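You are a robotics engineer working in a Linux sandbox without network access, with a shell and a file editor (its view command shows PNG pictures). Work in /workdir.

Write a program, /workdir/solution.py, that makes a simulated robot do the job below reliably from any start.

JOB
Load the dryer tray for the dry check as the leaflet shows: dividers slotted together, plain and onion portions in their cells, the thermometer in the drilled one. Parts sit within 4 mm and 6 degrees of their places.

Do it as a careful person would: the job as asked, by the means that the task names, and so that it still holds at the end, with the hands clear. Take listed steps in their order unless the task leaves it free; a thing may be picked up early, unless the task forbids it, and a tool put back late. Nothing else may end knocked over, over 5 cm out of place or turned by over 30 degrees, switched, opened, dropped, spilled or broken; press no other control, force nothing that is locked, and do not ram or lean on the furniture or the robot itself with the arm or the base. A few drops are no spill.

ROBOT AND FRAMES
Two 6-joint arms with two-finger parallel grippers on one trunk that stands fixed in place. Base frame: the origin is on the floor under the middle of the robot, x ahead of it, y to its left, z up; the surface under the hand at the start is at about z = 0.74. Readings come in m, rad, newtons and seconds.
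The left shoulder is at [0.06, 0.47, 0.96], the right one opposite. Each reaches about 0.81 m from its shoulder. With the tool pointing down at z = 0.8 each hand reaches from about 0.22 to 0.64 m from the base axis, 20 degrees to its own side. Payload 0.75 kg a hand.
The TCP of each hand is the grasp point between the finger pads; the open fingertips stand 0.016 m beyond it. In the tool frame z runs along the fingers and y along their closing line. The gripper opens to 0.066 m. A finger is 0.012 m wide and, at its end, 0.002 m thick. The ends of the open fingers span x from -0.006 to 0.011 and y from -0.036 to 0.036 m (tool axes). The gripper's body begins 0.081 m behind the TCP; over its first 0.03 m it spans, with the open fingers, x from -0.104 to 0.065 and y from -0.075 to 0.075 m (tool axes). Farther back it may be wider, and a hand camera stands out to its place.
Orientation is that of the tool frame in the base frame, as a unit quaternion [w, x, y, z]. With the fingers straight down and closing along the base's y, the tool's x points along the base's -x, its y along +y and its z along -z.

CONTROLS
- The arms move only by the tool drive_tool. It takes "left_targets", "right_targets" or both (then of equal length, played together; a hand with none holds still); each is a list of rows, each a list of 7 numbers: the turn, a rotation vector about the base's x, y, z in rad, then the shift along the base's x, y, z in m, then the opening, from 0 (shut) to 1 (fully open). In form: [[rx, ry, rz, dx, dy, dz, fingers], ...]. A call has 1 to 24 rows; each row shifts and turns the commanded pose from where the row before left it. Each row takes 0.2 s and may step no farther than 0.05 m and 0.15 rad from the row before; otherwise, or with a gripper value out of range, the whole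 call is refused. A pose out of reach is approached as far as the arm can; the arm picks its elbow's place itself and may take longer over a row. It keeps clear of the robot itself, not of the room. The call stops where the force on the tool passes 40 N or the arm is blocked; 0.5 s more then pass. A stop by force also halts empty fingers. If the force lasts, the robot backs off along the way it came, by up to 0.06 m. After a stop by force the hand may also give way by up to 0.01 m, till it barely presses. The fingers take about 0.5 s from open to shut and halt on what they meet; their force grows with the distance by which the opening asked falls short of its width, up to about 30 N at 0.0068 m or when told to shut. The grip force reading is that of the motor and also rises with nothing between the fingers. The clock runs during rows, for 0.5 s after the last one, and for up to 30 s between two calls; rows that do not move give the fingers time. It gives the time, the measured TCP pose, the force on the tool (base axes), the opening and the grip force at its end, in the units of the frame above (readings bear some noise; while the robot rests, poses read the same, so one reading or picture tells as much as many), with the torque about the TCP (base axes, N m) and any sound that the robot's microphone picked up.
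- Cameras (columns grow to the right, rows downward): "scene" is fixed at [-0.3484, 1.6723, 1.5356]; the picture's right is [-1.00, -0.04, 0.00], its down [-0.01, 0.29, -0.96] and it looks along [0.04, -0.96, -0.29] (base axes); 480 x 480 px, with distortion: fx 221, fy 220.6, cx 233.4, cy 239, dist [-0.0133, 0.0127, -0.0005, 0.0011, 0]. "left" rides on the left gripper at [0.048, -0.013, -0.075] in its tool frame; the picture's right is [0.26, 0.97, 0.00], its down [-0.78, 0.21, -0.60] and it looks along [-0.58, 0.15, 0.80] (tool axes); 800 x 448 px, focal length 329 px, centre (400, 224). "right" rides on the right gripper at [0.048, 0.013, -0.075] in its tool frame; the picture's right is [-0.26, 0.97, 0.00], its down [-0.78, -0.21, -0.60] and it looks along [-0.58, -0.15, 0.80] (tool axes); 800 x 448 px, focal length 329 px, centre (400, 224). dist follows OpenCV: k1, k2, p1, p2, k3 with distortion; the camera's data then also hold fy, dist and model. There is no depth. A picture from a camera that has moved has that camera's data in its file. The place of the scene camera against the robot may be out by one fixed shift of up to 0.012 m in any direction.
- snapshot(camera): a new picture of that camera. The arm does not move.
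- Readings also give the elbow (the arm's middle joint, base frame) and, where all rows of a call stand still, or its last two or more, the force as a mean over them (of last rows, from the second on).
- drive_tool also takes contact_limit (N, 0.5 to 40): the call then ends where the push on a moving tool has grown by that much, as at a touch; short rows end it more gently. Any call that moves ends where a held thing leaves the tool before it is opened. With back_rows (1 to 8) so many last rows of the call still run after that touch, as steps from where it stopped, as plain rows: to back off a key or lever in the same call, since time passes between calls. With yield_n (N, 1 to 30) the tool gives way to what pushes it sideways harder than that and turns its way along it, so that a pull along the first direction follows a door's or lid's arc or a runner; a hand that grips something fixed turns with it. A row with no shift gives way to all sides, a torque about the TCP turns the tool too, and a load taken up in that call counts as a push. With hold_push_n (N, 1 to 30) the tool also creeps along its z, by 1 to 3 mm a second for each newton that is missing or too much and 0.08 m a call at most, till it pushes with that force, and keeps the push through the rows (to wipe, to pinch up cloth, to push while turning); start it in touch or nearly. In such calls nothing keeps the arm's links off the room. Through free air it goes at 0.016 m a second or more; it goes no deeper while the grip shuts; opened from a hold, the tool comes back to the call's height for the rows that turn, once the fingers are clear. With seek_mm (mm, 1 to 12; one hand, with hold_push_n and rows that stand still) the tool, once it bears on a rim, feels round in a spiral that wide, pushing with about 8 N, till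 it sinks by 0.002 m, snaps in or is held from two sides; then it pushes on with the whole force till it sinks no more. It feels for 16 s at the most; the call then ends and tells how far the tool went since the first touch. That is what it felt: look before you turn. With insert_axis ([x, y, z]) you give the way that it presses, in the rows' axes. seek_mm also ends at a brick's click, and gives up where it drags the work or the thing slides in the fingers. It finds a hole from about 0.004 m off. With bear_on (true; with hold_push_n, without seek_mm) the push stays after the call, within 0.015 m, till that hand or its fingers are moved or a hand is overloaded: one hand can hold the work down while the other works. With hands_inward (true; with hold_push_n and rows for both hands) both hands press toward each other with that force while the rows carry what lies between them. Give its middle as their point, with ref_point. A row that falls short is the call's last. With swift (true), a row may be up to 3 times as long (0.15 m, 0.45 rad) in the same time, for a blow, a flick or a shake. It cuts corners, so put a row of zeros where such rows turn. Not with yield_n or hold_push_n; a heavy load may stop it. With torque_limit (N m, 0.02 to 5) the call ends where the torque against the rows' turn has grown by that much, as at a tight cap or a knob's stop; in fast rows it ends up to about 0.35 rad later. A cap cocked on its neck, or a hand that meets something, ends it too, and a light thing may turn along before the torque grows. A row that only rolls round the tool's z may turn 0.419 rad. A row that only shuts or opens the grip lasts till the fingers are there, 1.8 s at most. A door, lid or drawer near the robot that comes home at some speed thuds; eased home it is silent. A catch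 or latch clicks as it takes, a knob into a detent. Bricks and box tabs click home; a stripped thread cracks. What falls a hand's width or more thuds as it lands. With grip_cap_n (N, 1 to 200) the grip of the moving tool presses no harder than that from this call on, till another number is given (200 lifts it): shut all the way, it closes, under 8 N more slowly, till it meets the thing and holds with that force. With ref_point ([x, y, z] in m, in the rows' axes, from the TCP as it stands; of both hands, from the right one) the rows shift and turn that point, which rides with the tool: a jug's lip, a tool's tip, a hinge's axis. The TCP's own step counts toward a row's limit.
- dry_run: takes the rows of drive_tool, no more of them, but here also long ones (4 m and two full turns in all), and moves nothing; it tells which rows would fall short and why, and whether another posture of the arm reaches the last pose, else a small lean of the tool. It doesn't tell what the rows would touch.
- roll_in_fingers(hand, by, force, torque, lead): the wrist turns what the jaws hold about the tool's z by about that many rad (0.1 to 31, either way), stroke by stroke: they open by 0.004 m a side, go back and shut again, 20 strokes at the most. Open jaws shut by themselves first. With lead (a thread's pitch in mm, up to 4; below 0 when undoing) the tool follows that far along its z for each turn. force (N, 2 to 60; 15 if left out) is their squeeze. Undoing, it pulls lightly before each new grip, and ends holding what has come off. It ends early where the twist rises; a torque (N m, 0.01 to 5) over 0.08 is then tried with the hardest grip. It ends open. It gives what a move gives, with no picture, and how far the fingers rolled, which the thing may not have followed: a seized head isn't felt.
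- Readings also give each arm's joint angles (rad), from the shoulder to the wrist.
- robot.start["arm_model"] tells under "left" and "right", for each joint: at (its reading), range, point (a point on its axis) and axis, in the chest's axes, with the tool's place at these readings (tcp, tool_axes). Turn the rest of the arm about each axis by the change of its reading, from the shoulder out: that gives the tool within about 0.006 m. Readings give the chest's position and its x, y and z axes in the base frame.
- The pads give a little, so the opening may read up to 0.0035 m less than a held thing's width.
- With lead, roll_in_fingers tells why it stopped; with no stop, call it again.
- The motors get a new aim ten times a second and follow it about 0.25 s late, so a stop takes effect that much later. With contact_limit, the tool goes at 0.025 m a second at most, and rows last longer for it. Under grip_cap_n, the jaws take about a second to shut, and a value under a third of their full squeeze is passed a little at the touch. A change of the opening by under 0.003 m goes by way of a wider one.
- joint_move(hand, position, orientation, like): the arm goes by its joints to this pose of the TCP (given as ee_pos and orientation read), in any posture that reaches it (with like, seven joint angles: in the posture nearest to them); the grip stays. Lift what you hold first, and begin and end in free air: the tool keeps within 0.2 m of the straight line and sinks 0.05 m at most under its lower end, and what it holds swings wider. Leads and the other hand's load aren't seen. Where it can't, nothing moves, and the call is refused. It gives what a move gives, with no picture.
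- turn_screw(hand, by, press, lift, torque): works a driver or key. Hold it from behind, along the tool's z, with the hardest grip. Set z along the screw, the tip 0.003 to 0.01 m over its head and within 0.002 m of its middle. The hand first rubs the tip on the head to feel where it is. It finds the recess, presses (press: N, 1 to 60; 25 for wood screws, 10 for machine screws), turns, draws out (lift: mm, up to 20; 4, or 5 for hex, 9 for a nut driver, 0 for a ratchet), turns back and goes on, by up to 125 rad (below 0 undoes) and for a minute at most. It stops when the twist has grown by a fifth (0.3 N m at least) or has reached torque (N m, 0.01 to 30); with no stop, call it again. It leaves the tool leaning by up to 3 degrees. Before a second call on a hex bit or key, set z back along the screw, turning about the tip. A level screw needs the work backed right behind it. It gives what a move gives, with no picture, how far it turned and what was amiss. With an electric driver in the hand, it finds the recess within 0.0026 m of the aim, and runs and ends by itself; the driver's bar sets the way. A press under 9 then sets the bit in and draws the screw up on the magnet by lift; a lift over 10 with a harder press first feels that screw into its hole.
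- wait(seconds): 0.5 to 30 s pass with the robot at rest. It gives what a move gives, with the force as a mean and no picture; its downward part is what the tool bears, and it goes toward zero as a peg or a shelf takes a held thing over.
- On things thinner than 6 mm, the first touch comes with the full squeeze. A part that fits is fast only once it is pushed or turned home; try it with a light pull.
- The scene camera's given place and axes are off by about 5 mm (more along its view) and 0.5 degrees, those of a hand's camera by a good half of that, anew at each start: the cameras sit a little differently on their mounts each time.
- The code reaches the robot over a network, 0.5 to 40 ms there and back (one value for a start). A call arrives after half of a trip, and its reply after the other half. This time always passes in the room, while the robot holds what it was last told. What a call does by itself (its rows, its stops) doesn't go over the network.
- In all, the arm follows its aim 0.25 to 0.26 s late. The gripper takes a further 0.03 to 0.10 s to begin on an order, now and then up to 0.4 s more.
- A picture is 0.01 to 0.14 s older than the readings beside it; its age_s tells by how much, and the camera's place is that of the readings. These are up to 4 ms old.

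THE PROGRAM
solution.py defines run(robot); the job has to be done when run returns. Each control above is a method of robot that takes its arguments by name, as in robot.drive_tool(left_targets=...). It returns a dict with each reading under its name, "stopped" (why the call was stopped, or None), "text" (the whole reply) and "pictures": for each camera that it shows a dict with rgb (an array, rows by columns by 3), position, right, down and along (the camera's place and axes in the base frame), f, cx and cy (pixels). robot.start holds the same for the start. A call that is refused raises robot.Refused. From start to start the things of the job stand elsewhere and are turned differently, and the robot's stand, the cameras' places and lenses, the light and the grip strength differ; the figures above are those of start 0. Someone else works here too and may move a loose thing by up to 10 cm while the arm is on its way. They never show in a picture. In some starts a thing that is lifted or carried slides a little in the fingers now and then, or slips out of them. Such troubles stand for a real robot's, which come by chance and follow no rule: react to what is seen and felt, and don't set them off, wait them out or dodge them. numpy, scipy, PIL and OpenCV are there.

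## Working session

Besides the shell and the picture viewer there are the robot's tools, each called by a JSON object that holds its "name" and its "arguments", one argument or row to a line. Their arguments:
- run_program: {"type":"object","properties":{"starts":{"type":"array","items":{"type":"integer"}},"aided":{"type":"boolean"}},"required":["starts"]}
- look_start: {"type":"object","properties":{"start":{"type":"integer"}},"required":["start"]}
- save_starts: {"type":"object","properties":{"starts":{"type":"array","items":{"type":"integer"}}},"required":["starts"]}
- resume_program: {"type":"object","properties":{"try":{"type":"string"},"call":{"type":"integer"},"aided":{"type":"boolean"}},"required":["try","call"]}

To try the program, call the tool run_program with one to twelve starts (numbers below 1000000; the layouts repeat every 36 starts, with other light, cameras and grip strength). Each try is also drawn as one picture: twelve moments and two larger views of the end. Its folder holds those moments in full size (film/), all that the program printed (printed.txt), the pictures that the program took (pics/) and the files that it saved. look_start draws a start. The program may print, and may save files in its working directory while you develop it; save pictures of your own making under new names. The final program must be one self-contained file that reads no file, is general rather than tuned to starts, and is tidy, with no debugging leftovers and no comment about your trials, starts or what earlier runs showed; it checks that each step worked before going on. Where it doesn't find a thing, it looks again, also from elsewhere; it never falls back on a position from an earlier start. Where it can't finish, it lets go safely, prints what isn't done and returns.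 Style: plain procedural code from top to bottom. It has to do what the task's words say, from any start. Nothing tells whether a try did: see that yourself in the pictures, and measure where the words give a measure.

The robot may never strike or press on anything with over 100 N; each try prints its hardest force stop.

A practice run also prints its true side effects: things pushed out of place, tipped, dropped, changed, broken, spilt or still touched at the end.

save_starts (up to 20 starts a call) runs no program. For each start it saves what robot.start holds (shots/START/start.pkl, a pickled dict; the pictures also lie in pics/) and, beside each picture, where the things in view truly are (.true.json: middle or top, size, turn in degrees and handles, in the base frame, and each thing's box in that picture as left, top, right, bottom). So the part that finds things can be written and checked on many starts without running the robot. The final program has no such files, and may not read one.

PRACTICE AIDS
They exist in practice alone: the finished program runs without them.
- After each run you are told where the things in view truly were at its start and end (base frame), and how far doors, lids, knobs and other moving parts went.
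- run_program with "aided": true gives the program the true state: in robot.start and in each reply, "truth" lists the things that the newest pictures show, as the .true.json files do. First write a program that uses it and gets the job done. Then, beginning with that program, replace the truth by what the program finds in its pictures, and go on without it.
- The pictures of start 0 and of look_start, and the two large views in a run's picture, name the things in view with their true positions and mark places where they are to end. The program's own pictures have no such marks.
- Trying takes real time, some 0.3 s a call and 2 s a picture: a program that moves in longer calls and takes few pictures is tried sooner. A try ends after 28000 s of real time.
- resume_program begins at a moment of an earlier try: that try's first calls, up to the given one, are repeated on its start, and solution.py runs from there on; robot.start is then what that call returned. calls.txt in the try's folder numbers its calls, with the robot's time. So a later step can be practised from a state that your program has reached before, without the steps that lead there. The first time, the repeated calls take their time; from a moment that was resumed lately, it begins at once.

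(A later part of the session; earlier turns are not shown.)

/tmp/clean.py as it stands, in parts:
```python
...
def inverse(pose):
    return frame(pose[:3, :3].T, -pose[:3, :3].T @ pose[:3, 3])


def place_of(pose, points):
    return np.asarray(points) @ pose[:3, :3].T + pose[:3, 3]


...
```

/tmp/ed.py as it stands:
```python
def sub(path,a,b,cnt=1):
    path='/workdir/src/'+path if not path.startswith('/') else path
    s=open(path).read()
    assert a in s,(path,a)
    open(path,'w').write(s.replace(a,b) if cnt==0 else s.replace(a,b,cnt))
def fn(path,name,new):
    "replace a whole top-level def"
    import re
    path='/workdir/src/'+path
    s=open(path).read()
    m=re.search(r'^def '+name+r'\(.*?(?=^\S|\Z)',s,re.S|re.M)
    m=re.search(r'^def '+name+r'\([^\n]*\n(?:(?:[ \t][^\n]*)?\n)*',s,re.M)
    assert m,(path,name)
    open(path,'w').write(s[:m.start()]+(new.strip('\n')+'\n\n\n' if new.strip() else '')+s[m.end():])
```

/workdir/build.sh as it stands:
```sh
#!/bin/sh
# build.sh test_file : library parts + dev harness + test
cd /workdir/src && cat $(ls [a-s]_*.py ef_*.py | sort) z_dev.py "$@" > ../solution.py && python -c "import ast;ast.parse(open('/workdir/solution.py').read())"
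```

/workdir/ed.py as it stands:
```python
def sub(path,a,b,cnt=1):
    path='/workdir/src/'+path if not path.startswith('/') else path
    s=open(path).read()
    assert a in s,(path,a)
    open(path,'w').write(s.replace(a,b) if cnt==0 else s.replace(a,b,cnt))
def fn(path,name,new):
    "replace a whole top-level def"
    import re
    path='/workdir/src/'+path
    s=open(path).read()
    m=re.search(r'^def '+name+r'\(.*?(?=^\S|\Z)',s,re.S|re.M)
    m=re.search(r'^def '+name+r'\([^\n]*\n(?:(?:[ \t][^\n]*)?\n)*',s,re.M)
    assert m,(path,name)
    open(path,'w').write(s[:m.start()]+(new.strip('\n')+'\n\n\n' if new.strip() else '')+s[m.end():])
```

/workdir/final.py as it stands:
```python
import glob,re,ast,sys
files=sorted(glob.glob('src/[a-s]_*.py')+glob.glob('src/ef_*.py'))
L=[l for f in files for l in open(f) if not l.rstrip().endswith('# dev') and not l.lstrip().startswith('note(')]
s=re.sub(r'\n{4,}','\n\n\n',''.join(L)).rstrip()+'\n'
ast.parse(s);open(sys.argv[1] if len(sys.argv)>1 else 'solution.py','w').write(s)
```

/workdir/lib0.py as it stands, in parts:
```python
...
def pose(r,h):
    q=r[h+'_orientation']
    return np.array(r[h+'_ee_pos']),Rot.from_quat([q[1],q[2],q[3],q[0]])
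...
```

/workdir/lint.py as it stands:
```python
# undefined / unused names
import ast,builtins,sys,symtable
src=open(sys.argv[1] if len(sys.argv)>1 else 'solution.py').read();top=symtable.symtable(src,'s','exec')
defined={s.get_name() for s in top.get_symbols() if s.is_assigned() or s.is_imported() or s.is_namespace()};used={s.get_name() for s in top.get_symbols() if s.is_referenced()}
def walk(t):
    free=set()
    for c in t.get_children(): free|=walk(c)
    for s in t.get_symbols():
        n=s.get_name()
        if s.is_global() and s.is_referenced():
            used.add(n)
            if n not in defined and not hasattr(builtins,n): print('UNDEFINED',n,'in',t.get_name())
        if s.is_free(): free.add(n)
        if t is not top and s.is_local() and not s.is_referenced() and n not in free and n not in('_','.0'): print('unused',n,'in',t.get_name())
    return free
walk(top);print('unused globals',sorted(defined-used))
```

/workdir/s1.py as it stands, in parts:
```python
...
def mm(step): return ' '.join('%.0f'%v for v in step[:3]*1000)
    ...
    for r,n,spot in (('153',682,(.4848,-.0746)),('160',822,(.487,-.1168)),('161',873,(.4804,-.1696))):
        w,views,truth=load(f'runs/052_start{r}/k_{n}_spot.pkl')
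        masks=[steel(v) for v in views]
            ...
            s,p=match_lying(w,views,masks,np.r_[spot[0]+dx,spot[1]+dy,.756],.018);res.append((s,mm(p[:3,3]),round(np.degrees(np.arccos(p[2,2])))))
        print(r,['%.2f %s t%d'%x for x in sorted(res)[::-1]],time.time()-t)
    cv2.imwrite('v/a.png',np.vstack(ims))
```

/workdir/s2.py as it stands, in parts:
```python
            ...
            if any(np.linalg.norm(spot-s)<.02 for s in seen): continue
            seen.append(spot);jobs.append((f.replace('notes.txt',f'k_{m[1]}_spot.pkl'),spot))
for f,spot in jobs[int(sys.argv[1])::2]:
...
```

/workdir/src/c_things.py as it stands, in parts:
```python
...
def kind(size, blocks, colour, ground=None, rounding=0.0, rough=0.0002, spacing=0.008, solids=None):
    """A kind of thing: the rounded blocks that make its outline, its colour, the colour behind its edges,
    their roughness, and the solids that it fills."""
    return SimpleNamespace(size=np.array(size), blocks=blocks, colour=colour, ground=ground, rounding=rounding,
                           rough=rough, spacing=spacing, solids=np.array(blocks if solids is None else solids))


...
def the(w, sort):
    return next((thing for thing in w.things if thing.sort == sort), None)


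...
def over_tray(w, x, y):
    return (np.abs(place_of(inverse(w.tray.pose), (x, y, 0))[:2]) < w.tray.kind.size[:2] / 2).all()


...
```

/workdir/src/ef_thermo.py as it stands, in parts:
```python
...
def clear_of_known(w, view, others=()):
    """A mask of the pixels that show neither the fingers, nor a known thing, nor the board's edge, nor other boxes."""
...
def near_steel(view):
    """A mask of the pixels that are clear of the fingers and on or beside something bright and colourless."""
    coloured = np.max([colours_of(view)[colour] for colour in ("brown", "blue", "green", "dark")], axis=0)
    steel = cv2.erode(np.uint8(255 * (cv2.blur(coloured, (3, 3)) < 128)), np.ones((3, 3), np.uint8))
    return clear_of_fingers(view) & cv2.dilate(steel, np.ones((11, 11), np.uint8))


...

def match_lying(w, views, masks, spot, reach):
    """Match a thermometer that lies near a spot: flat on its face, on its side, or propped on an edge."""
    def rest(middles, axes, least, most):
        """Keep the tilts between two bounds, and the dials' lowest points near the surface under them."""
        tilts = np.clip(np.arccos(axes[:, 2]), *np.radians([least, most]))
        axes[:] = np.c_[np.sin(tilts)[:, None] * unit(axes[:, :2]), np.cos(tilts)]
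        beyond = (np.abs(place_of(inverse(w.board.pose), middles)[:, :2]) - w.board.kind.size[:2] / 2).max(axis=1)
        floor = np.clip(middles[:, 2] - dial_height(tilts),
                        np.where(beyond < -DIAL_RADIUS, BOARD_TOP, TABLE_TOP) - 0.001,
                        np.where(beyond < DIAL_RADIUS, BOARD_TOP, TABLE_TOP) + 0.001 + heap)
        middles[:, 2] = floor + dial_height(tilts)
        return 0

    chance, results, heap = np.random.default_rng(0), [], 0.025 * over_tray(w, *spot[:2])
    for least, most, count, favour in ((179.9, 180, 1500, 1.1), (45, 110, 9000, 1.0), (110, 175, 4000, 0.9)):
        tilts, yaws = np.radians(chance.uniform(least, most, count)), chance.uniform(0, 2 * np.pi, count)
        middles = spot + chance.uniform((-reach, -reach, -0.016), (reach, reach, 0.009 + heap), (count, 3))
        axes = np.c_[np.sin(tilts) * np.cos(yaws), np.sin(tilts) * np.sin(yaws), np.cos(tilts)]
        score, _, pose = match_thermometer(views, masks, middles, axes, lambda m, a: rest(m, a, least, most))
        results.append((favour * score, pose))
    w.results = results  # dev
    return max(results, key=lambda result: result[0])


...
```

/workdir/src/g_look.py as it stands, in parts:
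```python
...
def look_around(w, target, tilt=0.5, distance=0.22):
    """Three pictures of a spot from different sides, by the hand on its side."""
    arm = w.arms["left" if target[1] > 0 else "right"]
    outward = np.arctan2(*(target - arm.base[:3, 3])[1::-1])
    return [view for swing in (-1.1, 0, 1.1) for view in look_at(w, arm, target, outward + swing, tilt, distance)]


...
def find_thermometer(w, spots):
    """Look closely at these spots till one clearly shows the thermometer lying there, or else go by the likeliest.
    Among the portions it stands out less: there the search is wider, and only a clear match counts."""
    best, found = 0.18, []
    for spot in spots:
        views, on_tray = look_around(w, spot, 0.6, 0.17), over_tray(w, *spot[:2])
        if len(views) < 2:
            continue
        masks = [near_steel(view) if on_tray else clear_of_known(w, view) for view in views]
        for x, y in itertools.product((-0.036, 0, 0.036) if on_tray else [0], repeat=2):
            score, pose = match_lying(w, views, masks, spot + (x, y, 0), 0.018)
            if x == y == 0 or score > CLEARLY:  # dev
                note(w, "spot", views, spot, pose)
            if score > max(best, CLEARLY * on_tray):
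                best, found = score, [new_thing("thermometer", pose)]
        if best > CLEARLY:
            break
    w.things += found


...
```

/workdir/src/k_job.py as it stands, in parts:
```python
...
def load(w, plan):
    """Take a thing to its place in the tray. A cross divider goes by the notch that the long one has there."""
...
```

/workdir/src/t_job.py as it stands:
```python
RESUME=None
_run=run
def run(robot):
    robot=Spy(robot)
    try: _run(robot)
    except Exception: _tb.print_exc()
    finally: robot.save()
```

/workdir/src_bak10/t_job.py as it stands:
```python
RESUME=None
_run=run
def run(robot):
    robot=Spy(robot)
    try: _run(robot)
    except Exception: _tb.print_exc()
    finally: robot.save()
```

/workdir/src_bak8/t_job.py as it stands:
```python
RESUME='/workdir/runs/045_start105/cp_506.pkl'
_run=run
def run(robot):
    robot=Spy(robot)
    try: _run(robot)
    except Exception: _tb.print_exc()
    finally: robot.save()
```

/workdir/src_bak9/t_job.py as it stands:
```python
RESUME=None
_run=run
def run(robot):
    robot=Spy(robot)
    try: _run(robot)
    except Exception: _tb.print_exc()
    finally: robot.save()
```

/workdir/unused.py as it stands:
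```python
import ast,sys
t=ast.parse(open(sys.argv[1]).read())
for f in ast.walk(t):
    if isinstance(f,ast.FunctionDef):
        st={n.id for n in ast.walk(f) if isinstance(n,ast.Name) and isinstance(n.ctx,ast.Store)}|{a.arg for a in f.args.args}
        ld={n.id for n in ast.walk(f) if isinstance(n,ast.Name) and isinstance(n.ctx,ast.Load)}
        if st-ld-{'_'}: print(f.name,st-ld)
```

View /workdir/v/last.png

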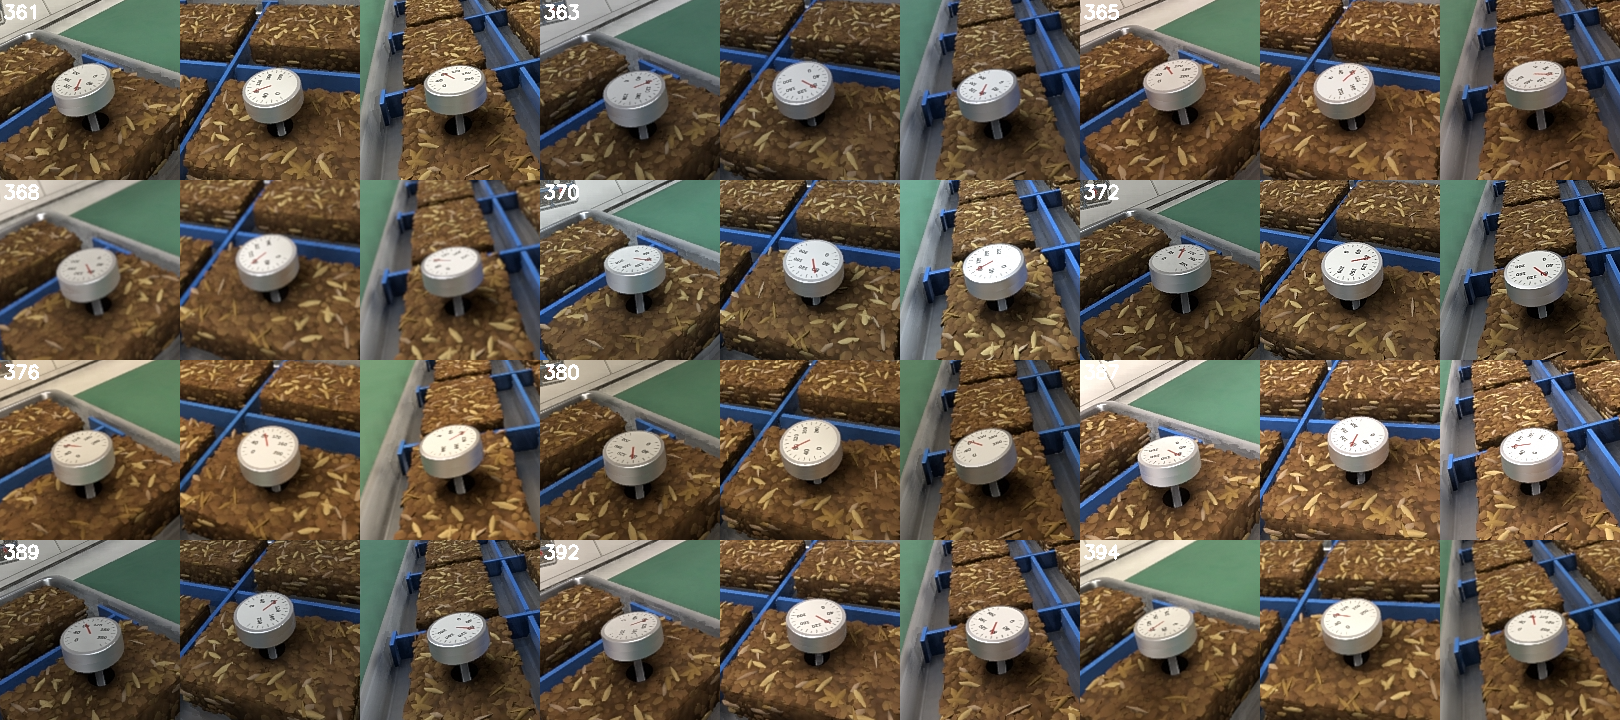

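```bash
cd /workdir && cat > s3.py <<'E'
# triples of pictures that aim at one spot
import sys,glob,json,numpy as np
for r in sys.argv[1:]:
    P=sorted(((int(f.split('/')[-1].split('_')[0]),f) for f in glob.glob(f'runs/{r}/pics/*.json')))
    out=[]
    for a,b,c in zip(P,P[1:],P[2:]):
        hs={x[1].split('_')[-1] for x in (a,b,c)}
        if len(hs)==1 and b[0]-a[0]==2 and c[0]-b[0]==2:
            J=json.load(open(b[1]));out.append('%d%s z%.2f (%.2f %.2f)'%(a[0],hs.pop()[0],J['position'][2],*J['position'][:2]))
    print(r,out)
E
python s3.py 056_start368 056_start389 056_start392 056_start380 056_start361 056_start372
```

```text
056_start368 ['743l z0.90 (0.43 0.42)', '884r z0.90 (0.37 -0.24)', '950r z0.88 (0.37 -0.11)', '952r z0.90 (0.38 -0.24)']
056_start389 ['521r z0.97 (0.26 -0.30)', '759l z0.91 (0.29 0.53)', '766l z0.98 (0.24 0.51)', '774l z0.91 (0.29 0.53)', '781l z0.89 (0.36 0.33)', '783l z0.90 (0.39 0.23)', '821l z0.91 (0.29 0.53)', '828l z0.90 (0.64 0.37)', '830l z0.90 (0.62 0.26)', '832l z0.90 (0.66 0.44)', '834l z0.90 (0.64 0.37)', '841l z0.88 (0.64 0.40)', '984r z0.91 (0.42 -0.18)', '1052r z0.89 (0.41 -0.05)', '1054r z0.90 (0.42 -0.19)']
056_start392 ['480r z0.98 (0.33 -0.33)', '647r z0.98 (0.29 -0.11)', '649r z0.98 (0.28 -0.25)', '806l z0.90 (0.50 0.38)', '821l z0.90 (0.52 0.37)', '823l z0.90 (0.57 0.28)', '825l z0.85 (0.65 0.62)', '827l z0.85 (0.65 0.57)', '829l z0.85 (0.67 0.53)', '867l z0.90 (0.52 0.37)', '869l z0.90 (0.57 0.28)', '871l z0.88 (0.65 0.40)', '873l z0.90 (0.61 0.35)', '875l z0.94 (0.59 0.21)', '877l z0.88 (0.64 0.44)', '879l z0.88 (0.60 0.35)', '886r z0.90 (0.47 -0.28)', '942l z0.90 (0.50 0.38)', '949l z0.98 (0.47 0.38)', '956l z0.90 (0.52 0.37)', '958l z0.90 (0.57 0.28)', '960l z0.85 (0.65 0.62)', '962l z0.85 (0.65 0.57)', '964l z0.85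 (0.67 0.53)', '1001l z0.89 (0.52 0.37)', '1003l z0.90 (0.56 0.28)', '1005l z0.90 (0.64 0.42)', '1007l z0.90 (0.63 0.35)', '1014r z0.90 (0.47 -0.28)', '1077l z0.90 (0.50 0.38)', '1084l z0.98 (0.47 0.38)', '1091l z0.90 (0.52 0.38)', '1093l z0.90 (0.57 0.28)', '1095l z0.85 (0.65 0.61)', '1097l z0.85 (0.65 0.58)', '1099l z0.85 (0.67 0.53)', '1136l z0.90 (0.52 0.37)', '1138l z0.90 (0.57 0.28)', '1140l z0.87 (0.64 0.40)', '1142l z0.94 (0.62 0.35)', '1149r z0.90 (0.43 -0.28)', '1156l z0.91 (0.61 0.35)', '1210l z0.90 (0.50 0.38)', '1217l z0.98 (0.47 0.38)', '1224l z0.90 (0.52 0.37)', '1231l z0.85 (0.65 0.57)', '1233l z0.85 (0.67 0.53)', '1270l z0.90 (0.51 0.37)', '1272l z0.90 (0.56 0.27)', '1274l z0.88 (0.64 0.40)', '1276l z0.93 (0.62 0.34)', '1278l z0.94 (0.57 0.21)', '1280l z0.88 (0.62 0.44)', '1282l z0.91 (0.61 0.34)', '1284l z0.91 (0.61 0.34)', '1286l z0.90 (0.65 0.41)', '1288l z0.90 (0.65 0.40)', '1371r z0.88 (0.37 -0.10)', '1373r z0.91 (0.37 -0.24)']
056_start380 ['295l z0.98 (0.41 0.23)', '345l z0.98 (0.34 0.11)', '358l z0.98 (0.32 0.24)', '360l z0.98 (0.33 0.10)', '801l z0.98 (0.28 0.46)', '808l z0.90 (0.31 0.48)', '815l z0.90 (0.33 0.26)', '855l z0.89 (0.31 0.48)', '870l z0.90 (0.47 0.32)', '877l z0.90 (0.51 0.31)', '961r z0.88 (0.37 -0.09)', '963r z0.90 (0.38 -0.23)']
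056_start361 ['50l z0.94 (0.64 0.33)', '586l z0.94 (0.68 0.38)', '588l z1.02 (0.62 0.35)', '590l z1.02 (0.62 0.33)', '592l z1.02 (0.62 0.31)', '594l z0.93 (0.64 0.42)', '601l z0.90 (0.64 0.40)', '603l z0.90 (0.63 0.34)', '605l z0.90 (0.63 0.28)', '642l z0.89 (0.48 0.34)', '732r z0.90 (0.42 -0.24)', '796r z0.88 (0.43 -0.10)', '798r z0.91 (0.42 -0.24)', '914r z0.88 (0.43 -0.10)', '916r z0.91 (0.42 -0.24)', '1099r z0.88 (0.43 -0.10)', '1101r z0.91 (0.42 -0.23)', '1165r z0.88 (0.43 -0.10)', '1167r z0.91 (0.43 -0.23)', '1237r z0.88 (0.43 -0.10)', '1239r z0.91 (0.43 -0.23)', '1304r z0.88 (0.43 -0.10)', '1306r z0.91 (0.43 -0.24)', '1370r z0.88 (0.43 -0.10)', '1372r z0.91 (0.43 -0.24)', '1488r z0.88 (0.43 -0.10)', '1490r z0.91 (0.42 -0.24)']
056_start372 ['808l z0.89 (0.56 0.37)', '892r z0.88 (0.40 -0.04)', '894r z0.91 (0.42 -0.18)', '964r z0.88 (0.40 -0.04)', '966r z0.91 (0.42 -0.19)', '1032r z0.88 (0.40 -0.04)', '1034r z0.91 (0.42 -0.18)', '1157r z0.89 (0.40 -0.04)', '1159r z0.91 (0.42 -0.18)', '1229r z0.91 (0.42 -0.19)', '1343r z0.89 (0.40 -0.04)', '1345r z0.91 (0.42 -0.18)', '1416r z0.88 (0.41 -0.04)', '1418r z0.91 (0.42 -0.19)']
```

```bash
cd /workdir && cat > s4.py <<'E'
import sys,glob,cv2,numpy as np
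r,lo,hi=sys.argv[1],int(sys.argv[2]),int(sys.argv[3]);more=list(map(int,sys.argv[4:]))
P=sorted((int(f.split('/')[-1].split('_')[0]),f) for f in glob.glob(f'runs/{r}/pics/*.png'))
ims=[]
for n,f in P:
    if lo<=n<=hi or n in more:
        im=cv2.resize(cv2.imread(f)[::-1,::-1][30:430,150:650],(320,256),interpolation=cv2.INTER_AREA);cv2.putText(im,f.split('/')[-1][:-4],(3,15),0,.5,(0,255,255),1);ims.append(im)
while len(ims)%5: ims.append(ims[0]*0)
cv2.imwrite('v/a.png',np.vstack([np.hstack(ims[i:i+5]) for i in range(0,len(ims),5)]))
E
python s4.py 056_start392 867 902 1270 1280 1286 1288 1290 1292
```

```text
(no output)
```

View /workdir/v/a.png

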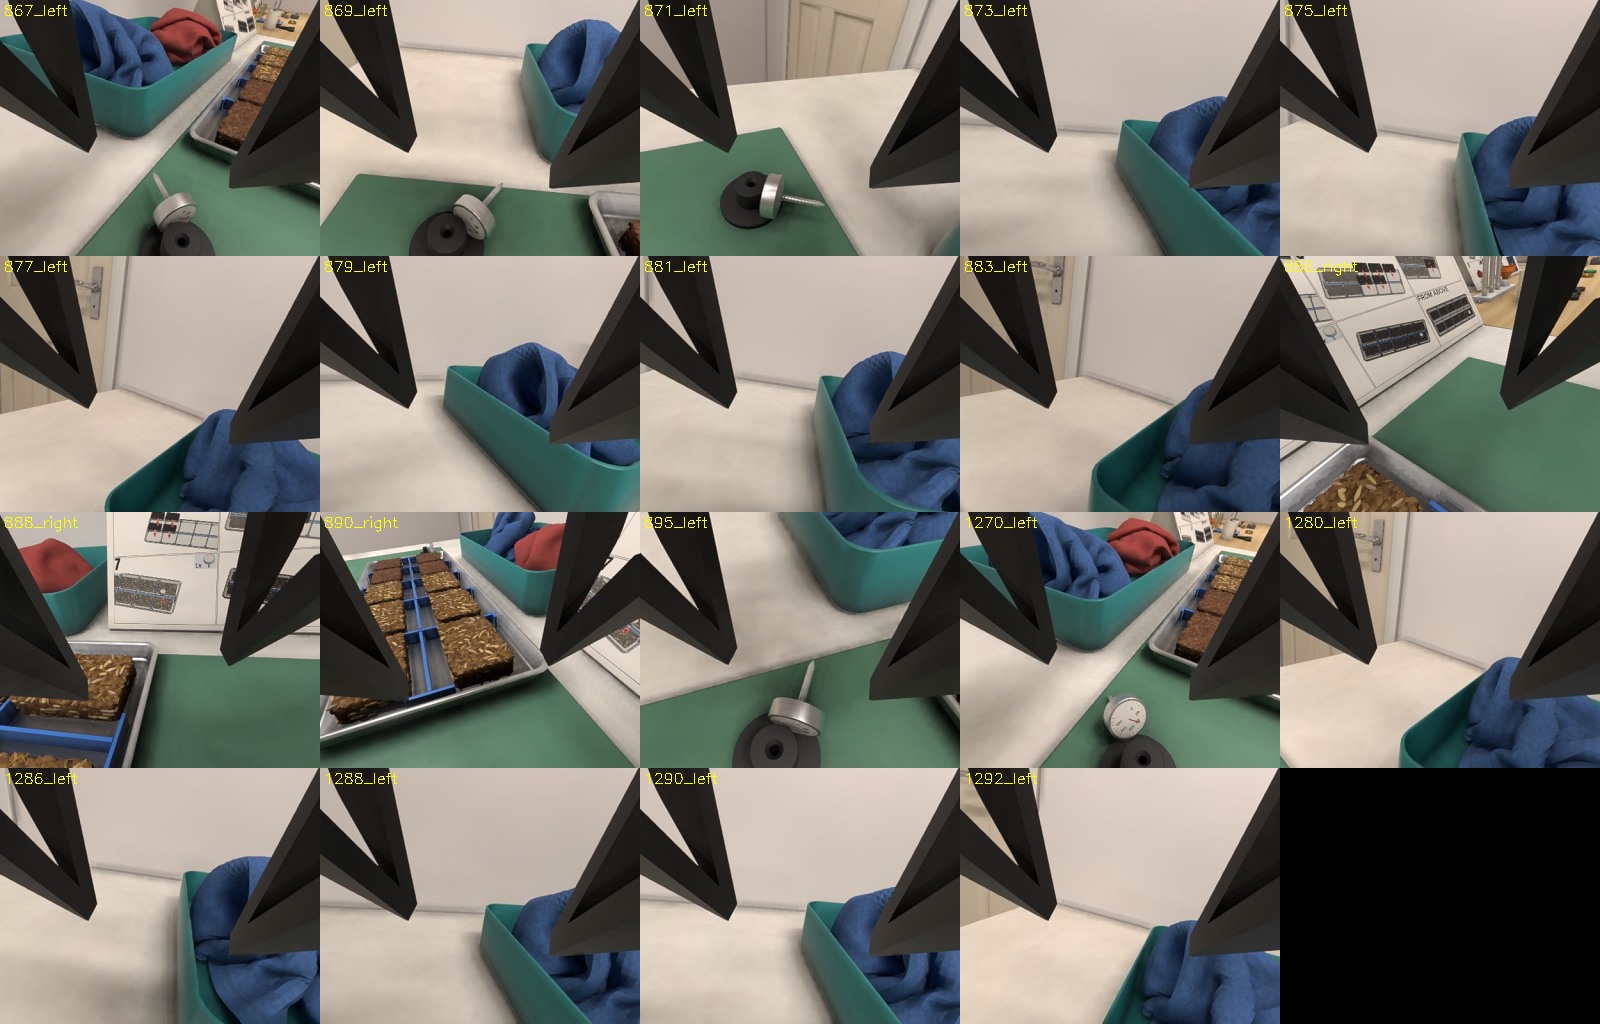

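```bash
cd /workdir && python s4.py 056_start389 505 526; cp v/a.png v/b.png; ls runs/056_start368/pics/*.png | sed 's/.*\///; s/.png//; s/_left/l/; s/_right/r/' | sort -n | tr '\n' ' '; echo; python - <<'E'
import glob,json,numpy as np
for s in range(36):
    T={}
    for f in glob.glob(f'shots/{s}/**/*.true.json',recursive=True):
        J=json.load(open(f))
        for x in (J if isinstance(J,list) else J.get('things',[])): 
            if 'thermo' in x['name']: T[x['name'][:6]]=x
    if 'button' in T:
        b=T['button'];st=T.get('thermo')
        d=np.linalg.norm(np.array(b['centre'][:2])-st['centre'][:2]) if st else -1
        if d<0.09: print(s,b['centre'],b.get('tilt'),st and st['centre'],'%.3f'%d)
    else: print(s,'none',end='; ')
E
```

```text
000_scene 000l 000r 002l 003r 006l 007r 009l 010r 012l 013r 016l 017r 020l 021r 024l 025r 027l 028r 031l 032r 034l 035r 038l 039r 041l 042r 045l 046r 048l 049r 052l 053r 055l 056r 060l 061r 063l 064r 067l 068r 070l 071r 077l 079l 082l 086l 087r 095l 096r 107l 108r 113r 125r 126l 137r 138l 145l 158l 159r 169l 170r 176r 186r 187l 202r 203l 209l 219l 220r 228l 229r 234l 235r 237l 238r 240l 241r 243l 244r 247l 248r 250l 251r 253l 254r 256l 257r 259l 260r 262l 263r 267l 270r 274l 275r 286l 287r 289l 290r 293l 294r 296l 297r 299l 300r 302l 303r 305l 306r 308l 309r 311l 312r 315l 316r 318l 319r 322l 325r 330l 341l 344l 346l 350l 359l 361l 371l 374l 382l 384l 391l 394l 401l 404l 411l 414l 422l 424l 432l 436l 437r 454l 455r 460r 468r 470r 476r 487r 490r 499r 502r 510r 513r 520r 522r 530r 533r 541r 543r 551r 555r 565r 567r 574r 577r 585r 588r 595r 597l 598r 600l 601r 603l 604r 606l 607r 609l 610r 612l 613r 615l 616r 618l 619r 621l 622r 624l 625r 629l 632r 636l 646l 651l 665l 667l 668r 670l 671r 673l 674r 676l 677r 679l 680r 682l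 683r 685l 686r 688l 689r 691l 692r 695l 696r 699l 702r 706l 707r 721l 722r 725l 726r 738l 739r 743l 745l 747l 750l 761l 762r 770r 771l 778r 779l 789r 790l 794l 795r 797l 798r 800l 801r 803l 804r 806l 807r 809l 810r 812l 813r 815l 816r 818l 819r 821l 822r 825l 828r 831r 845r 847l 848r 850l 851r 853l 854r 856l 857r 859l 860r 862l 863r 865l 866r 868l 869r 871l 872r 874l 875r 878l 881r 884r 886r 888r 892r 902r 903l 911r 912l 915l 916r 918l 919r 921l 922r 924l 925r 927l 928r 931l 932r 934l 935r 937l 938r 940l 941r 943l 944r 947l 950r 952r 954r 956r 960r 971r 972l 981r 982l 985l 986r 988l 989r 991l 992r 994l 995r 997l 998r 1000l 1001r 1003l 1004r 1006l 1007r 1009l 1010r 1012l 1013r 1016l 1019r 1021r 1024r 1026r 
0 none; 1 none; 2 none; 3 none; 4 none; 5 none; 6 none; 7 none; 8 none; 9 none; 10 none; 11 none; 12 none; 13 none; 14 none; 15 none; 16 [0.405, 0.455, 0.768] 180 None -1.000
17 none; 18 none; 19 none; 20 none; 21 none; 22 [0.58, 0.386, 0.763] 92 None -1.000
23 [0.632, 0.385, 0.768] 180 None -1.000
24 none; 25 [0.397, 0.435, 0.764] 159 None -1.000
26 none; 27 none; 28 none; 29 none; 30 [0.674, 0.321, 0.749] 66 None -1.000
31 none; 32 none; 33 [0.721, 0.333, 0.76] 180 None -1.000
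34 none; 35 none; 
```

View /workdir/v/b.png

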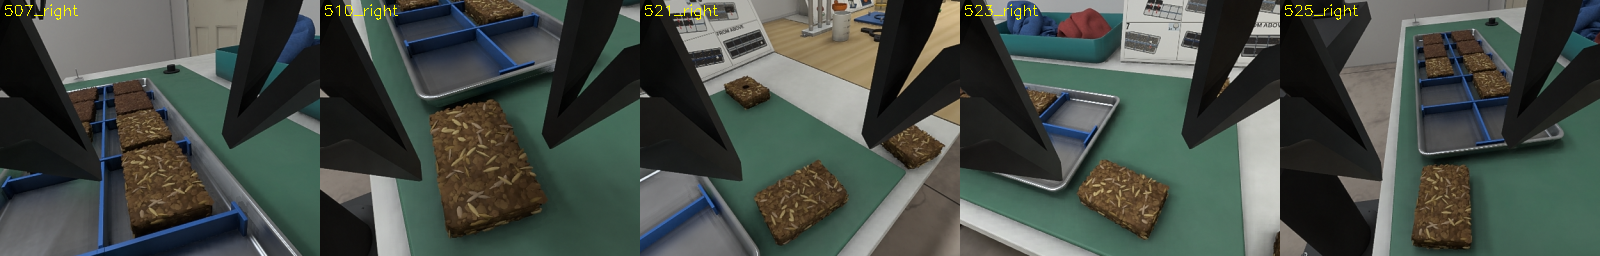

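```bash
cd /workdir && (cat src/t_job.py; echo "MOST_STEPS=1") > src/t_one.py && ./build.sh t_one.py && python s4.py 056_start368 330 350
```

```text
(no output)
```

View /workdir/v/a.png

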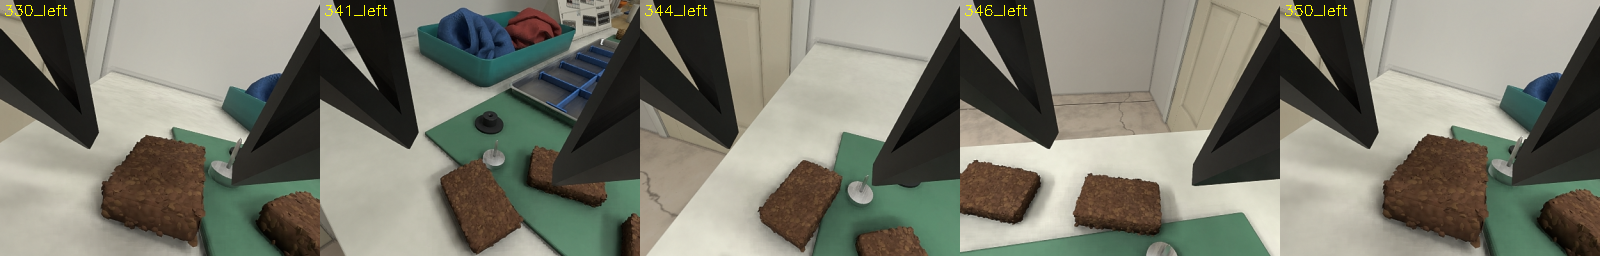

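{"name": "run_program", "arguments": {
  "starts": [392,389,380],
  "aided": true
}}

```text
start 392: the program ran to its end; ended at 164 s after 84 calls; force stops 0; side effects: none; picture: runs/057_start392/film.png
truly, at the start (base frame, m): dryer tray middle [0.529, 0.02, 0.758], turned -90.0 degrees; long divider middle [0.381, 0.02, 0.756], turned -90.0 degrees; cross divider middle [0.298, 0.135, 0.756], turned -90.0 degrees; cross divider middle [0.298, -0.095, 0.756], turned -90.0 degrees; cross divider middle [0.338, 0.135, 0.756], turned -90.0 degrees; cross divider middle [0.338, -0.095, 0.756], turned -90.0 degrees; plain beef portion middle [0.367, 0.337, 0.759], turned 170.0 degrees; plain beef portion middle [0.357, 0.552, 0.751], turned -19.0 degrees; plain beef portion middle [0.501, 0.353, 0.759], turned -76.0 degrees; plain beef portion middle [0.48, 0.493, 0.756], turned -98.0 degrees; onion beef portion middle [0.336, -0.295, 0.759], turned 3.0 degrees; onion beef portion middle [0.331, -0.437, 0.758], turned 30.0 degrees; onion beef portion middle [0.456, -0.295, 0.759], turned -5.0 degrees; onion beef portion middle [0.438, -0.469, 0.755], turned 102.0 degrees; onion beef portion middle [0.576, -0.295, 0.759], turned 3.0 degrees; drilled onion portion middle [0.552, -0.398, 0.759], turned -162.0 degrees
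truly, at the end (base frame, m): dryer tray middle [0.529, 0.02, 0.758], turned -90.0 degrees; long divider middle [0.381, 0.02, 0.756], turned -90.0 degrees; cross divider middle [0.298, -0.095, 0.756], turned -90.0 degrees; cross divider middle [0.338, 0.135, 0.756], turned -90.0 degrees; cross divider middle [0.338, -0.095, 0.756], turned -90.0 degrees; plain beef portion middle [0.367, 0.337, 0.759], turned 170.0 degrees; plain beef portion middle [0.357, 0.552, 0.751], turned -19.0 degrees; plain beef portion middle [0.501, 0.353, 0.759], turned -76.0 degrees; plain beef portion middle [0.48, 0.493, 0.756], turned -98.0 degrees; onion beef portion middle [0.336, -0.295, 0.759], turned 3.0 degrees; onion beef portion middle [0.331, -0.437, 0.758], turned 30.0 degrees; onion beef portion middle [0.456, -0.295, 0.759], turned -5.0 degrees; onion beef portion middle [0.438, -0.469, 0.755], turned 102.0 degrees; onion beef portion middle [0.576, -0.295, 0.759], turned 3.0 degrees; drilled onion portion middle [0.552, -0.398, 0.759], turned -162.0 degrees; button thermometer middle [0.61, 0.356, 0.767], turned 55.0 degrees
Not done: 1 long divider(s) not in place; 4 cross divider(s) not in place; 4 plain portion(s) not in place; 5 onion portion(s) not in place; 1 drilled portion(s) not in place; the thermometer not seen standing upright in its hole.
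calls 84 pictures 49 real s 272 cpu 51

start 389: the program ran to its end; ended at 112 s after 54 calls; force stops 0; side effects: none; picture: runs/057_start389/film.png
truly, at the start (base frame, m): dryer tray middle [0.579, 0.07, 0.758], turned -90.0 degrees; long divider middle [0.43, 0.07, 0.756], turned -90.0 degrees; cross divider middle [0.348, 0.185, 0.756], turned -90.0 degrees; cross divider middle [0.348, -0.045, 0.756], turned -90.0 degrees; cross divider middle [0.388, 0.185, 0.756], turned -90.0 degrees; cross divider middle [0.388, -0.045, 0.756], turned -90.0 degrees; plain beef portion middle [0.406, 0.385, 0.759], turned 4.0 degrees; plain beef portion middle [0.406, 0.475, 0.759], turned -3.0 degrees; plain beef portion middle [0.531, 0.385, 0.759], turned -2.0 degrees; plain beef portion middle [0.529, 0.523, 0.759], turned -68.0 degrees; onion beef portion middle [0.374, -0.252, 0.759], turned -100.0 degrees; onion beef portion middle [0.348, -0.427, 0.751], turned 164.0 degrees; onion beef portion middle [0.607, -0.461, 0.751], turned -175.0 degrees; onion beef portion middle [0.471, -0.397, 0.757], turned 136.0 degrees; onion beef portion middle [0.626, -0.245, 0.759], turned 3.0 degrees; drilled onion portion middle [0.626, -0.335, 0.759], turned -2.0 degrees
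truly, at the end (base frame, m): dryer tray middle [0.579, 0.07, 0.758], turned -90.0 degrees; long divider middle [0.43, 0.07, 0.756], turned -90.0 degrees; cross divider middle [0.348, -0.045, 0.756], turned -90.0 degrees; cross divider middle [0.388, -0.045, 0.756], turned -90.0 degrees; plain beef portion middle [0.406, 0.385, 0.759], turned 4.0 degrees; plain beef portion middle [0.529, 0.523, 0.759], turned -68.0 degrees; onion beef portion middle [0.374, -0.252, 0.759], turned -100.0 degrees; onion beef portion middle [0.348, -0.427, 0.751], turned 164.0 degrees; onion beef portion middle [0.607, -0.461, 0.751], turned -175.0 degrees; onion beef portion middle [0.471, -0.397, 0.757], turned 136.0 degrees; onion beef portion middle [0.626, -0.245, 0.759], turned 3.0 degrees; drilled onion portion middle [0.626, -0.335, 0.759], turned -2.0 degrees; green board middle [0.503, 0.07, 0.744], turned -90.0 degrees
Not done: 1 long divider(s) not in place; 4 cross divider(s) not in place; 4 plain portion(s) not in place; 5 onion portion(s) not in place; 1 drilled portion(s) not in place; the thermometer not seen standing upright in its hole.
calls 54 pictures 29 real s 180 cpu 31

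start 380: the program ran to its end; ended at 118 s after 54 calls; force stops 0; side effects: none; picture: runs/057_start380/film.png
truly, at the start (base frame, m): dryer tray middle [0.536, 0.028, 0.758], turned -91.0 degrees; long divider middle [0.388, 0.03, 0.756], turned -91.0 degrees; cross divider middle [0.306, 0.146, 0.756], turned -91.0 degrees; cross divider middle [0.303, -0.084, 0.756], turned -91.0 degrees; cross divider middle [0.346, 0.146, 0.756], turned -91.0 degrees; cross divider middle [0.343, -0.084, 0.756], turned -91.0 degrees; plain beef portion middle [0.367, 0.346, 0.759], turned 3.0 degrees; plain beef portion middle [0.339, 0.451, 0.759], turned -97.0 degrees; plain beef portion middle [0.495, 0.362, 0.759], turned -10.0 degrees; plain beef portion middle [0.584, 0.5, 0.756], turned 134.0 degrees; onion beef portion middle [0.338, -0.284, 0.759], turned 2.0 degrees; onion beef portion middle [0.355, -0.486, 0.751], turned 88.0 degrees; onion beef portion middle [0.597, -0.49, 0.751], turned -129.0 degrees; onion beef portion middle [0.452, -0.507, 0.751], turned -68.0 degrees; onion beef portion middle [0.578, -0.288, 0.759], turned 2.0 degrees; drilled onion portion middle [0.454, -0.311, 0.759], turned -108.0 degrees
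truly, at the end (base frame, m): dryer tray middle [0.536, 0.028, 0.758], turned -91.0 degrees; long divider middle [0.388, 0.03, 0.756], turned -91.0 degrees; cross divider middle [0.306, 0.146, 0.756], turned -91.0 degrees; cross divider middle [0.303, -0.084, 0.756], turned -91.0 degrees; cross divider middle [0.346, 0.146, 0.756], turned -91.0 degrees; cross divider middle [0.343, -0.084, 0.756], turned -91.0 degrees; plain beef portion middle [0.367, 0.346, 0.759], turned 3.0 degrees; plain beef portion middle [0.339, 0.451, 0.759], turned -97.0 degrees; plain beef portion middle [0.495, 0.362, 0.759], turned -10.0 degrees; plain beef portion middle [0.584, 0.5, 0.756], turned 134.0 degrees; onion beef portion middle [0.338, -0.284, 0.759], turned 2.0 degrees; onion beef portion middle [0.355, -0.486, 0.751], turned 88.0 degrees; onion beef portion middle [0.597, -0.49, 0.751], turned -129.0 degrees; onion beef portion middle [0.578, -0.288, 0.759], turned 2.0 degrees; drilled onion portion middle [0.454, -0.311, 0.759], turned -108.0 degrees; button thermometer middle [0.403, 0.496, 0.764], turned 85.0 degrees
Not done: 1 long divider(s) not in place; 4 cross divider(s) not in place; 4 plain portion(s) not in place; 5 onion portion(s) not in place; 1 drilled portion(s) not in place; the thermometer not seen standing upright in its hole.
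calls 54 pictures 29 real s 182 cpu 31
```

```bash
cd /workdir && cp clean_v2.py solution.py; grep -H " spot " runs/057*/notes.txt
```

```text
runs/057_start380/notes.txt:38 spot 410.0 502.0 756.0 -> 403.9 493.5 750.2 tilt 161 0.21 0.14 0.26 ([0.403, 0.496, 0.764], 161)
runs/057_start380/notes.txt:45 spot 356.0 508.0 756.0 -> 365.9 493.2 753.9 tilt 82 0.04 0.11 0.07 ([0.403, 0.496, 0.764], 161)
runs/057_start380/notes.txt:52 spot 572.0 -324.0 756.0 -> 553.1 -334.5 761.9 tilt 81 0.05 0.08 0.07 ([0.403, 0.496, 0.764], 161)
runs/057_start389/notes.txt:38 spot 344.0 570.0 756.0 -> 341.6 569.0 745.5 tilt 180 0.29 0.13 0.22 ([0.357, 0.564, 0.76], 180)
runs/057_start389/notes.txt:45 spot 556.0 546.0 756.0 -> 559.8 541.1 755.4 tilt 108 0.05 0.09 0.08 ([0.357, 0.564, 0.76], 180)
runs/057_start389/notes.txt:52 spot 764.0 378.0 756.0 -> 744.2 373.8 754.2 tilt 85 0.11 0.14 0.09
runs/057_start392/notes.txt:68 spot 614.0 360.0 756.0 -> 602.0 370.9 763.5 tilt 92 0.09 0.21 0.16 ([0.61, 0.356, 0.767], 92)
runs/057_start392/notes.txt:75 spot 376.0 -460.0 756.0 -> 380.8 -457.6 754.0 tilt 102 0.05 0.12 0.09 ([0.61, 0.356, 0.767], 92)
runs/057_start392/notes.txt:82 spot 556.0 -440.0 756.0 -> 532.1 -448.6 754.1 tilt 110 0.06 0.09 0.06 ([0.61, 0.356, 0.767], 92)
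```

```bash
cd /workdir && PYTHONPATH=. python - <<'E'
from ed import *
sub('ef_thermo.py','''def match_lying(w, views, masks, spot, reach):''','''def heap_at(w, spot):
    """How far over the board the thermometer may lie near a spot, on the tray's contents or on the stand's foot."""
    by_stand = any(thing.name == "stand" and np.linalg.norm(thing.pose[:3, 3] - spot) < 0.05 for thing in w.things)
    return 0.025 if over_tray(w, *spot[:2]) else 0.007 * by_stand


def match_lying(w, views, masks, spot, reach):''')
sub('ef_thermo.py','[], 0.025 * over_tray(w, *spot[:2])','[], heap_at(w, spot)')
sub('g_look.py','masks = [near_steel(view) if on_tray else clear_of_known(w, view) for view in views]','masks = [near_steel(view) if heap_at(w, spot) else clear_of_known(w, view) for view in views]')
E
cat > s5.py <<'E'
from s1 import *
import re
ims=[]
for f in sorted(glob.glob('runs/05[27]*/notes.txt')):
    seen=[]
    for l in open(f):
        m=re.match(r'(\d+) spot (\S+) (\S+) \S+ -> (.*)',l)
        if not m: continue
        spot=np.r_[float(m[2])/1000,float(m[3])/1000,.756]
        if any(np.linalg.norm(spot-s)<.02 for s in seen) or spot[1]<.2: continue
        seen.append(spot);w,views,truth=load(f.replace('notes.txt',f'k_{m[1]}_spot.pkl'))
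        st=the(w,'stand');d=np.linalg.norm(st.pose[:3,3]-spot) if st else -1
        if d>0.09 and '[' not in m[4]: continue
        out=[]
        for masks in ([clear_of_known(w,v) for v in views],[near_steel(v) for v in views],[near_steel(v)|clear_of_known(w,v) for v in views]):
            s,p=match_lying(w,views,masks,spot,.018);out.append('%.2f %s t%d'%(s,mm(p[:3,3]),round(np.degrees(np.arccos(p[2,2])))))
        print(f[5:-10],m[1],'d%.3f'%d,out,m[4][m[4].find('('):] if '(' in m[4] else '',flush=True)
        if '392' in f and m[1]=='68':
            for mk in (clear_of_known,lambda w,v:near_steel(v)):
                ims.append(np.hstack([(v.rgb*(mk(w,v)[...,None]>0))[::-1,::-1,::-1][148:448,200:600] for v in views]))
cv2.imwrite('v/a.png',np.vstack(ims))
E
python s5.py
```

```text
052_start150 38 d0.320 ['0.35 401 579 746 t180', '0.35 401 579 746 t180', '0.35 401 579 746 t180'] ([0.401, 0.579, 0.76], 180)
052_start151 38 d0.075 ['0.27 695 415 753 t149', '0.37 695 415 753 t148', '0.37 695 415 753 t149'] ([0.702, 0.417, 0.765], 148)
052_start152 69 d0.077 ['0.45 529 436 753 t180', '0.43 529 436 754 t180', '0.47 529 436 753 t180'] ([0.528, 0.434, 0.768], 180)
052_start153 38 d0.296 ['0.36 293 554 753 t180', '0.42 293 554 754 t180', '0.44 293 554 754 t180'] ([0.291, 0.551, 0.768], 180)
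052_start155 38 d0.112 ['0.43 539 385 753 t180', '0.44 539 385 753 t180', '0.46 539 385 753 t180'] ([0.533, 0.387, 0.768], 180)
052_start156 44 d0.089 ['0.30 686 345 754 t180', '0.42 686 345 754 t180', '0.45 686 345 754 t180'] ([0.685, 0.35, 0.768], 180)
052_start156 799 d0.064 ['0.46 603 372 754 t180', '0.43 603 372 754 t180', '0.47 603 372 754 t180'] 
052_start157 38 d0.228 ['0.33 454 617 746 t180', '0.34 454 617 746 t180', '0.34 454 617 746 t180'] ([0.456, 0.617, 0.76], 180)
052_start160 38 d0.183 ['0.46 403 462 753 t180', '0.41 403 462 753 t180', '0.46 403 462 753 t180'] ([0.405, 0.455, 0.768], 180)
052_start161 38 d0.042 ['0.49 601 352 764 t66', '0.53 601 352 764 t65', '0.56 601 352 764 t66'] ([0.59, 0.347, 0.757], 66)
052_start161 954 d0.090 ['0.07 543 308 763 t83', '0.20 578 288 763 t100', '0.21 549 280 762 t87'] 
052_start161 1064 d0.030 ['0.10 615 401 763 t75', '0.14 637 372 754 t87', '0.14 637 371 754 t85'] 
057_start380 38 d0.219 ['0.26 404 493 750 t161', '0.32 404 494 750 t162', '0.32 404 494 750 t163'] ([0.403, 0.496, 0.764], 161)
057_start380 45 d0.269 ['0.11 366 493 754 t82', '0.15 369 506 754 t96', '0.15 370 499 756 t94'] ([0.403, 0.496, 0.764], 161)
057_start389 38 d0.306 ['0.29 342 569 746 t180', '0.29 342 569 746 t180', '0.29 342 569 746 t180'] ([0.357, 0.564, 0.76], 180)
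057_start389 45 d0.126 ['0.09 560 541 755 t108', '0.15 547 532 754 t82', '0.15 545 535 753 t90'] ([0.357, 0.564, 0.76], 180)
057_start392 68 d0.042 ['0.31 598 370 768 t90', '0.42 598 370 769 t91', '0.42 598 370 768 t91'] ([0.61, 0.356, 0.767], 92)
```

View /workdir/v/a.png

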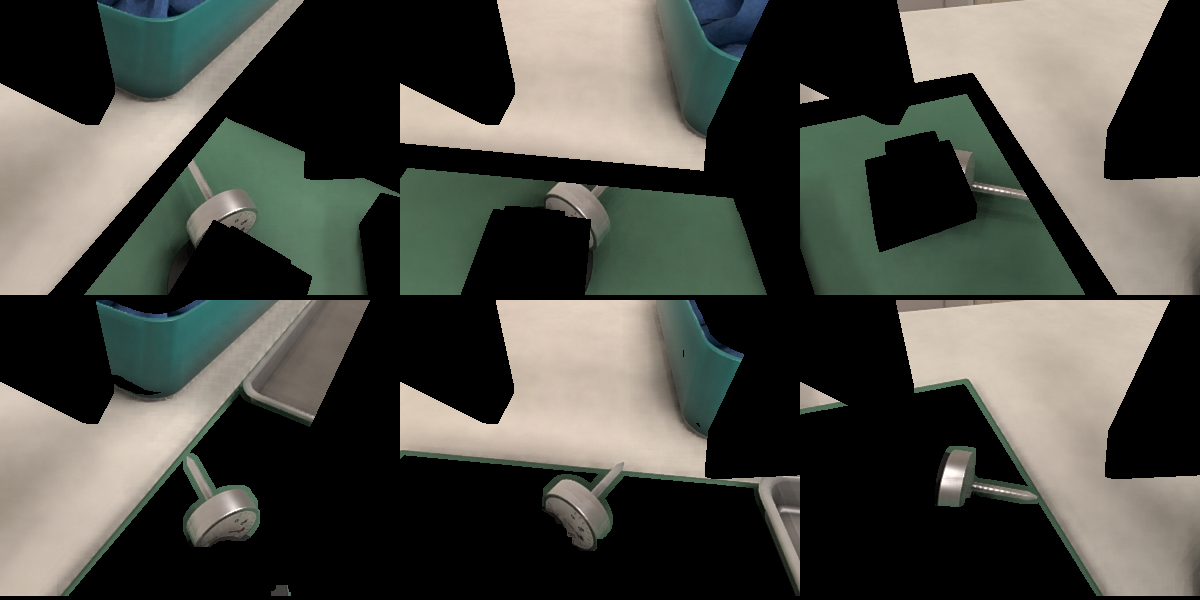

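```bash
cd /workdir && PYTHONPATH=. python - <<'E'
from ed import *
sub('g_look.py','masks = [near_steel(view) if heap_at(w, spot) else clear_of_known(w, view) for view in views]','masks = [near_steel(view) | clear_of_known(w, view) for view in views]')
sub('g_look.py','views, on_tray = look_around(w, spot, 0.6, 0.17), over_tray(w, *spot[:2])','views, at_tray = look_around(w, spot, 0.6, 0.17), over_tray(w, *spot[:2], margin=0.03)')
sub('g_look.py','if on_tray else [0]','if at_tray else [0]')
sub('g_look.py','CLEARLY * on_tray','CLEARLY * at_tray')
sub('g_look.py','Among the portions it stands out less','At the tray it stands out less')
fn('c_things.py','over_tray','''def over_tray(w, x, y, margin=0.0):
    return (np.abs(place_of(inverse(w.tray.pose), (x, y, 0))[:2]) < w.tray.kind.size[:2] / 2 + margin).all()
''')
E
cat > s6.py <<'E'
from s1 import *
import re
jobs=[]
for f in sorted(glob.glob('runs/05[2357]*/notes.txt')):
    seen=[]
    for l in open(f):
        m=re.match(r'(\d+) spot (\S+) (\S+) \S+ -> (.*)',l)
        if not m: continue
        spot=np.r_[float(m[2])/1000,float(m[3])/1000,.756]
        if any(np.linalg.norm(spot-s)<.025 for s in seen): continue
        seen.append(spot);jobs.append((f,m[1],spot))
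for f,n,spot in jobs[int(sys.argv[1])::2]:
    w,views,truth=load(f.replace('notes.txt',f'k_{n}_spot.pkl'))
    masks=[near_steel(v)|clear_of_known(w,v) for v in views];at=over_tray(w,*spot[:2],margin=.03)
    s,p=max((match_lying(w,views,masks,spot+(x,y,0),.018) for x,y in itertools.product((-.036,0,.036) if at else [0],repeat=2)),key=lambda r:r[0])
    print('%.2f %s/%s %s t%d%s'%(s,f[14:-10],n,mm(p[:3,3]),round(np.degrees(np.arccos(p[2,2]))),' T'*int(at)),flush=True)
E
(OMP_NUM_THREADS=1 python s6.py 0 > /tmp/a0 & OMP_NUM_THREADS=1 python s6.py 1 > /tmp/a1; wait); sort -rn /tmp/a0 /tmp/a1 | awk '$1>=0.17' | tr '\n' ';'; cat /tmp/a0 /tmp/a1 | wc -l
```

```text
0.56 161/38 601 352 764 t66;0.51 160/936 448 -114 766 t129 T;0.47 156/799 603 372 754 t180;0.47 152/69 529 436 753 t180;0.46 160/38 403 462 753 t180;0.46 155/38 539 385 753 t180;0.46 154/768 424 15 763 t92 T;0.45 160/963 363 0 753 t180;0.45 156/44 686 345 754 t180 T;0.44 153/38 293 554 754 t180;0.43 157/841 359 0 764 t65;0.42 392/68 598 370 768 t91;0.41 153/682 531 -35 772 t180 T;0.38 153/689 531 -35 773 t180 T;0.37 160/822 448 -115 766 t130 T;0.37 151/38 695 415 753 t149;0.35 160/829 448 -115 766 t130 T;0.35 154/69 726 387 744 t180;0.35 150/38 401 579 746 t180;0.34 157/38 454 617 746 t180;0.32 380/38 404 494 750 t163;0.31 153/717 358 15 762 t96;0.29 389/38 342 569 746 t180;0.28 157/795 476 -101 788 t55 T;0.26 160/900 568 -177 769 t92 T;0.26 153/762 516 -134 769 t91 T;0.26 153/748 554 -134 768 t92 T;0.25 161/940 552 -230 769 t88 T;0.25 154/713 492 -169 789 t58 T;0.24 161/954 613 285 768 t92 T;0.24 161/947 546 -230 768 t93 T;0.24 157/816 475 -98 788 t49 T;0.24 153/755 548 -132 764 t88 T;0.23 161/1362 608 283 784 t53 T;0.23 161/1013 552 285 767 t93 T;0.23 160/1031 879 368 754 t97;0.22 161/873 480 -163 788 t49 T;0.22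 161/1247 521 -230 769 t91 T;0.22 160/1019 843 367 754 t93;0.21 160/951 751 365 754 t96;0.19 392/75 392 -454 754 t83;0.17 160/843 391 -522 754 t61;0.17 157/809 433 -529 754 t59;64
```

```bash
cd /workdir && python final.py && python lint.py | grep UNDEF; python unused.py solution.py; awk 'length>120' solution.py; grep -n -E "note\(|# dev|RESUME|pickle|truth|open\(" solution.py; diff clean_v2.py solution.py | grep -c '^[<>]'; cp solution.py clean_v3.py; cp -r src src_bak11; python -c "import solution"
```

```text
22
```

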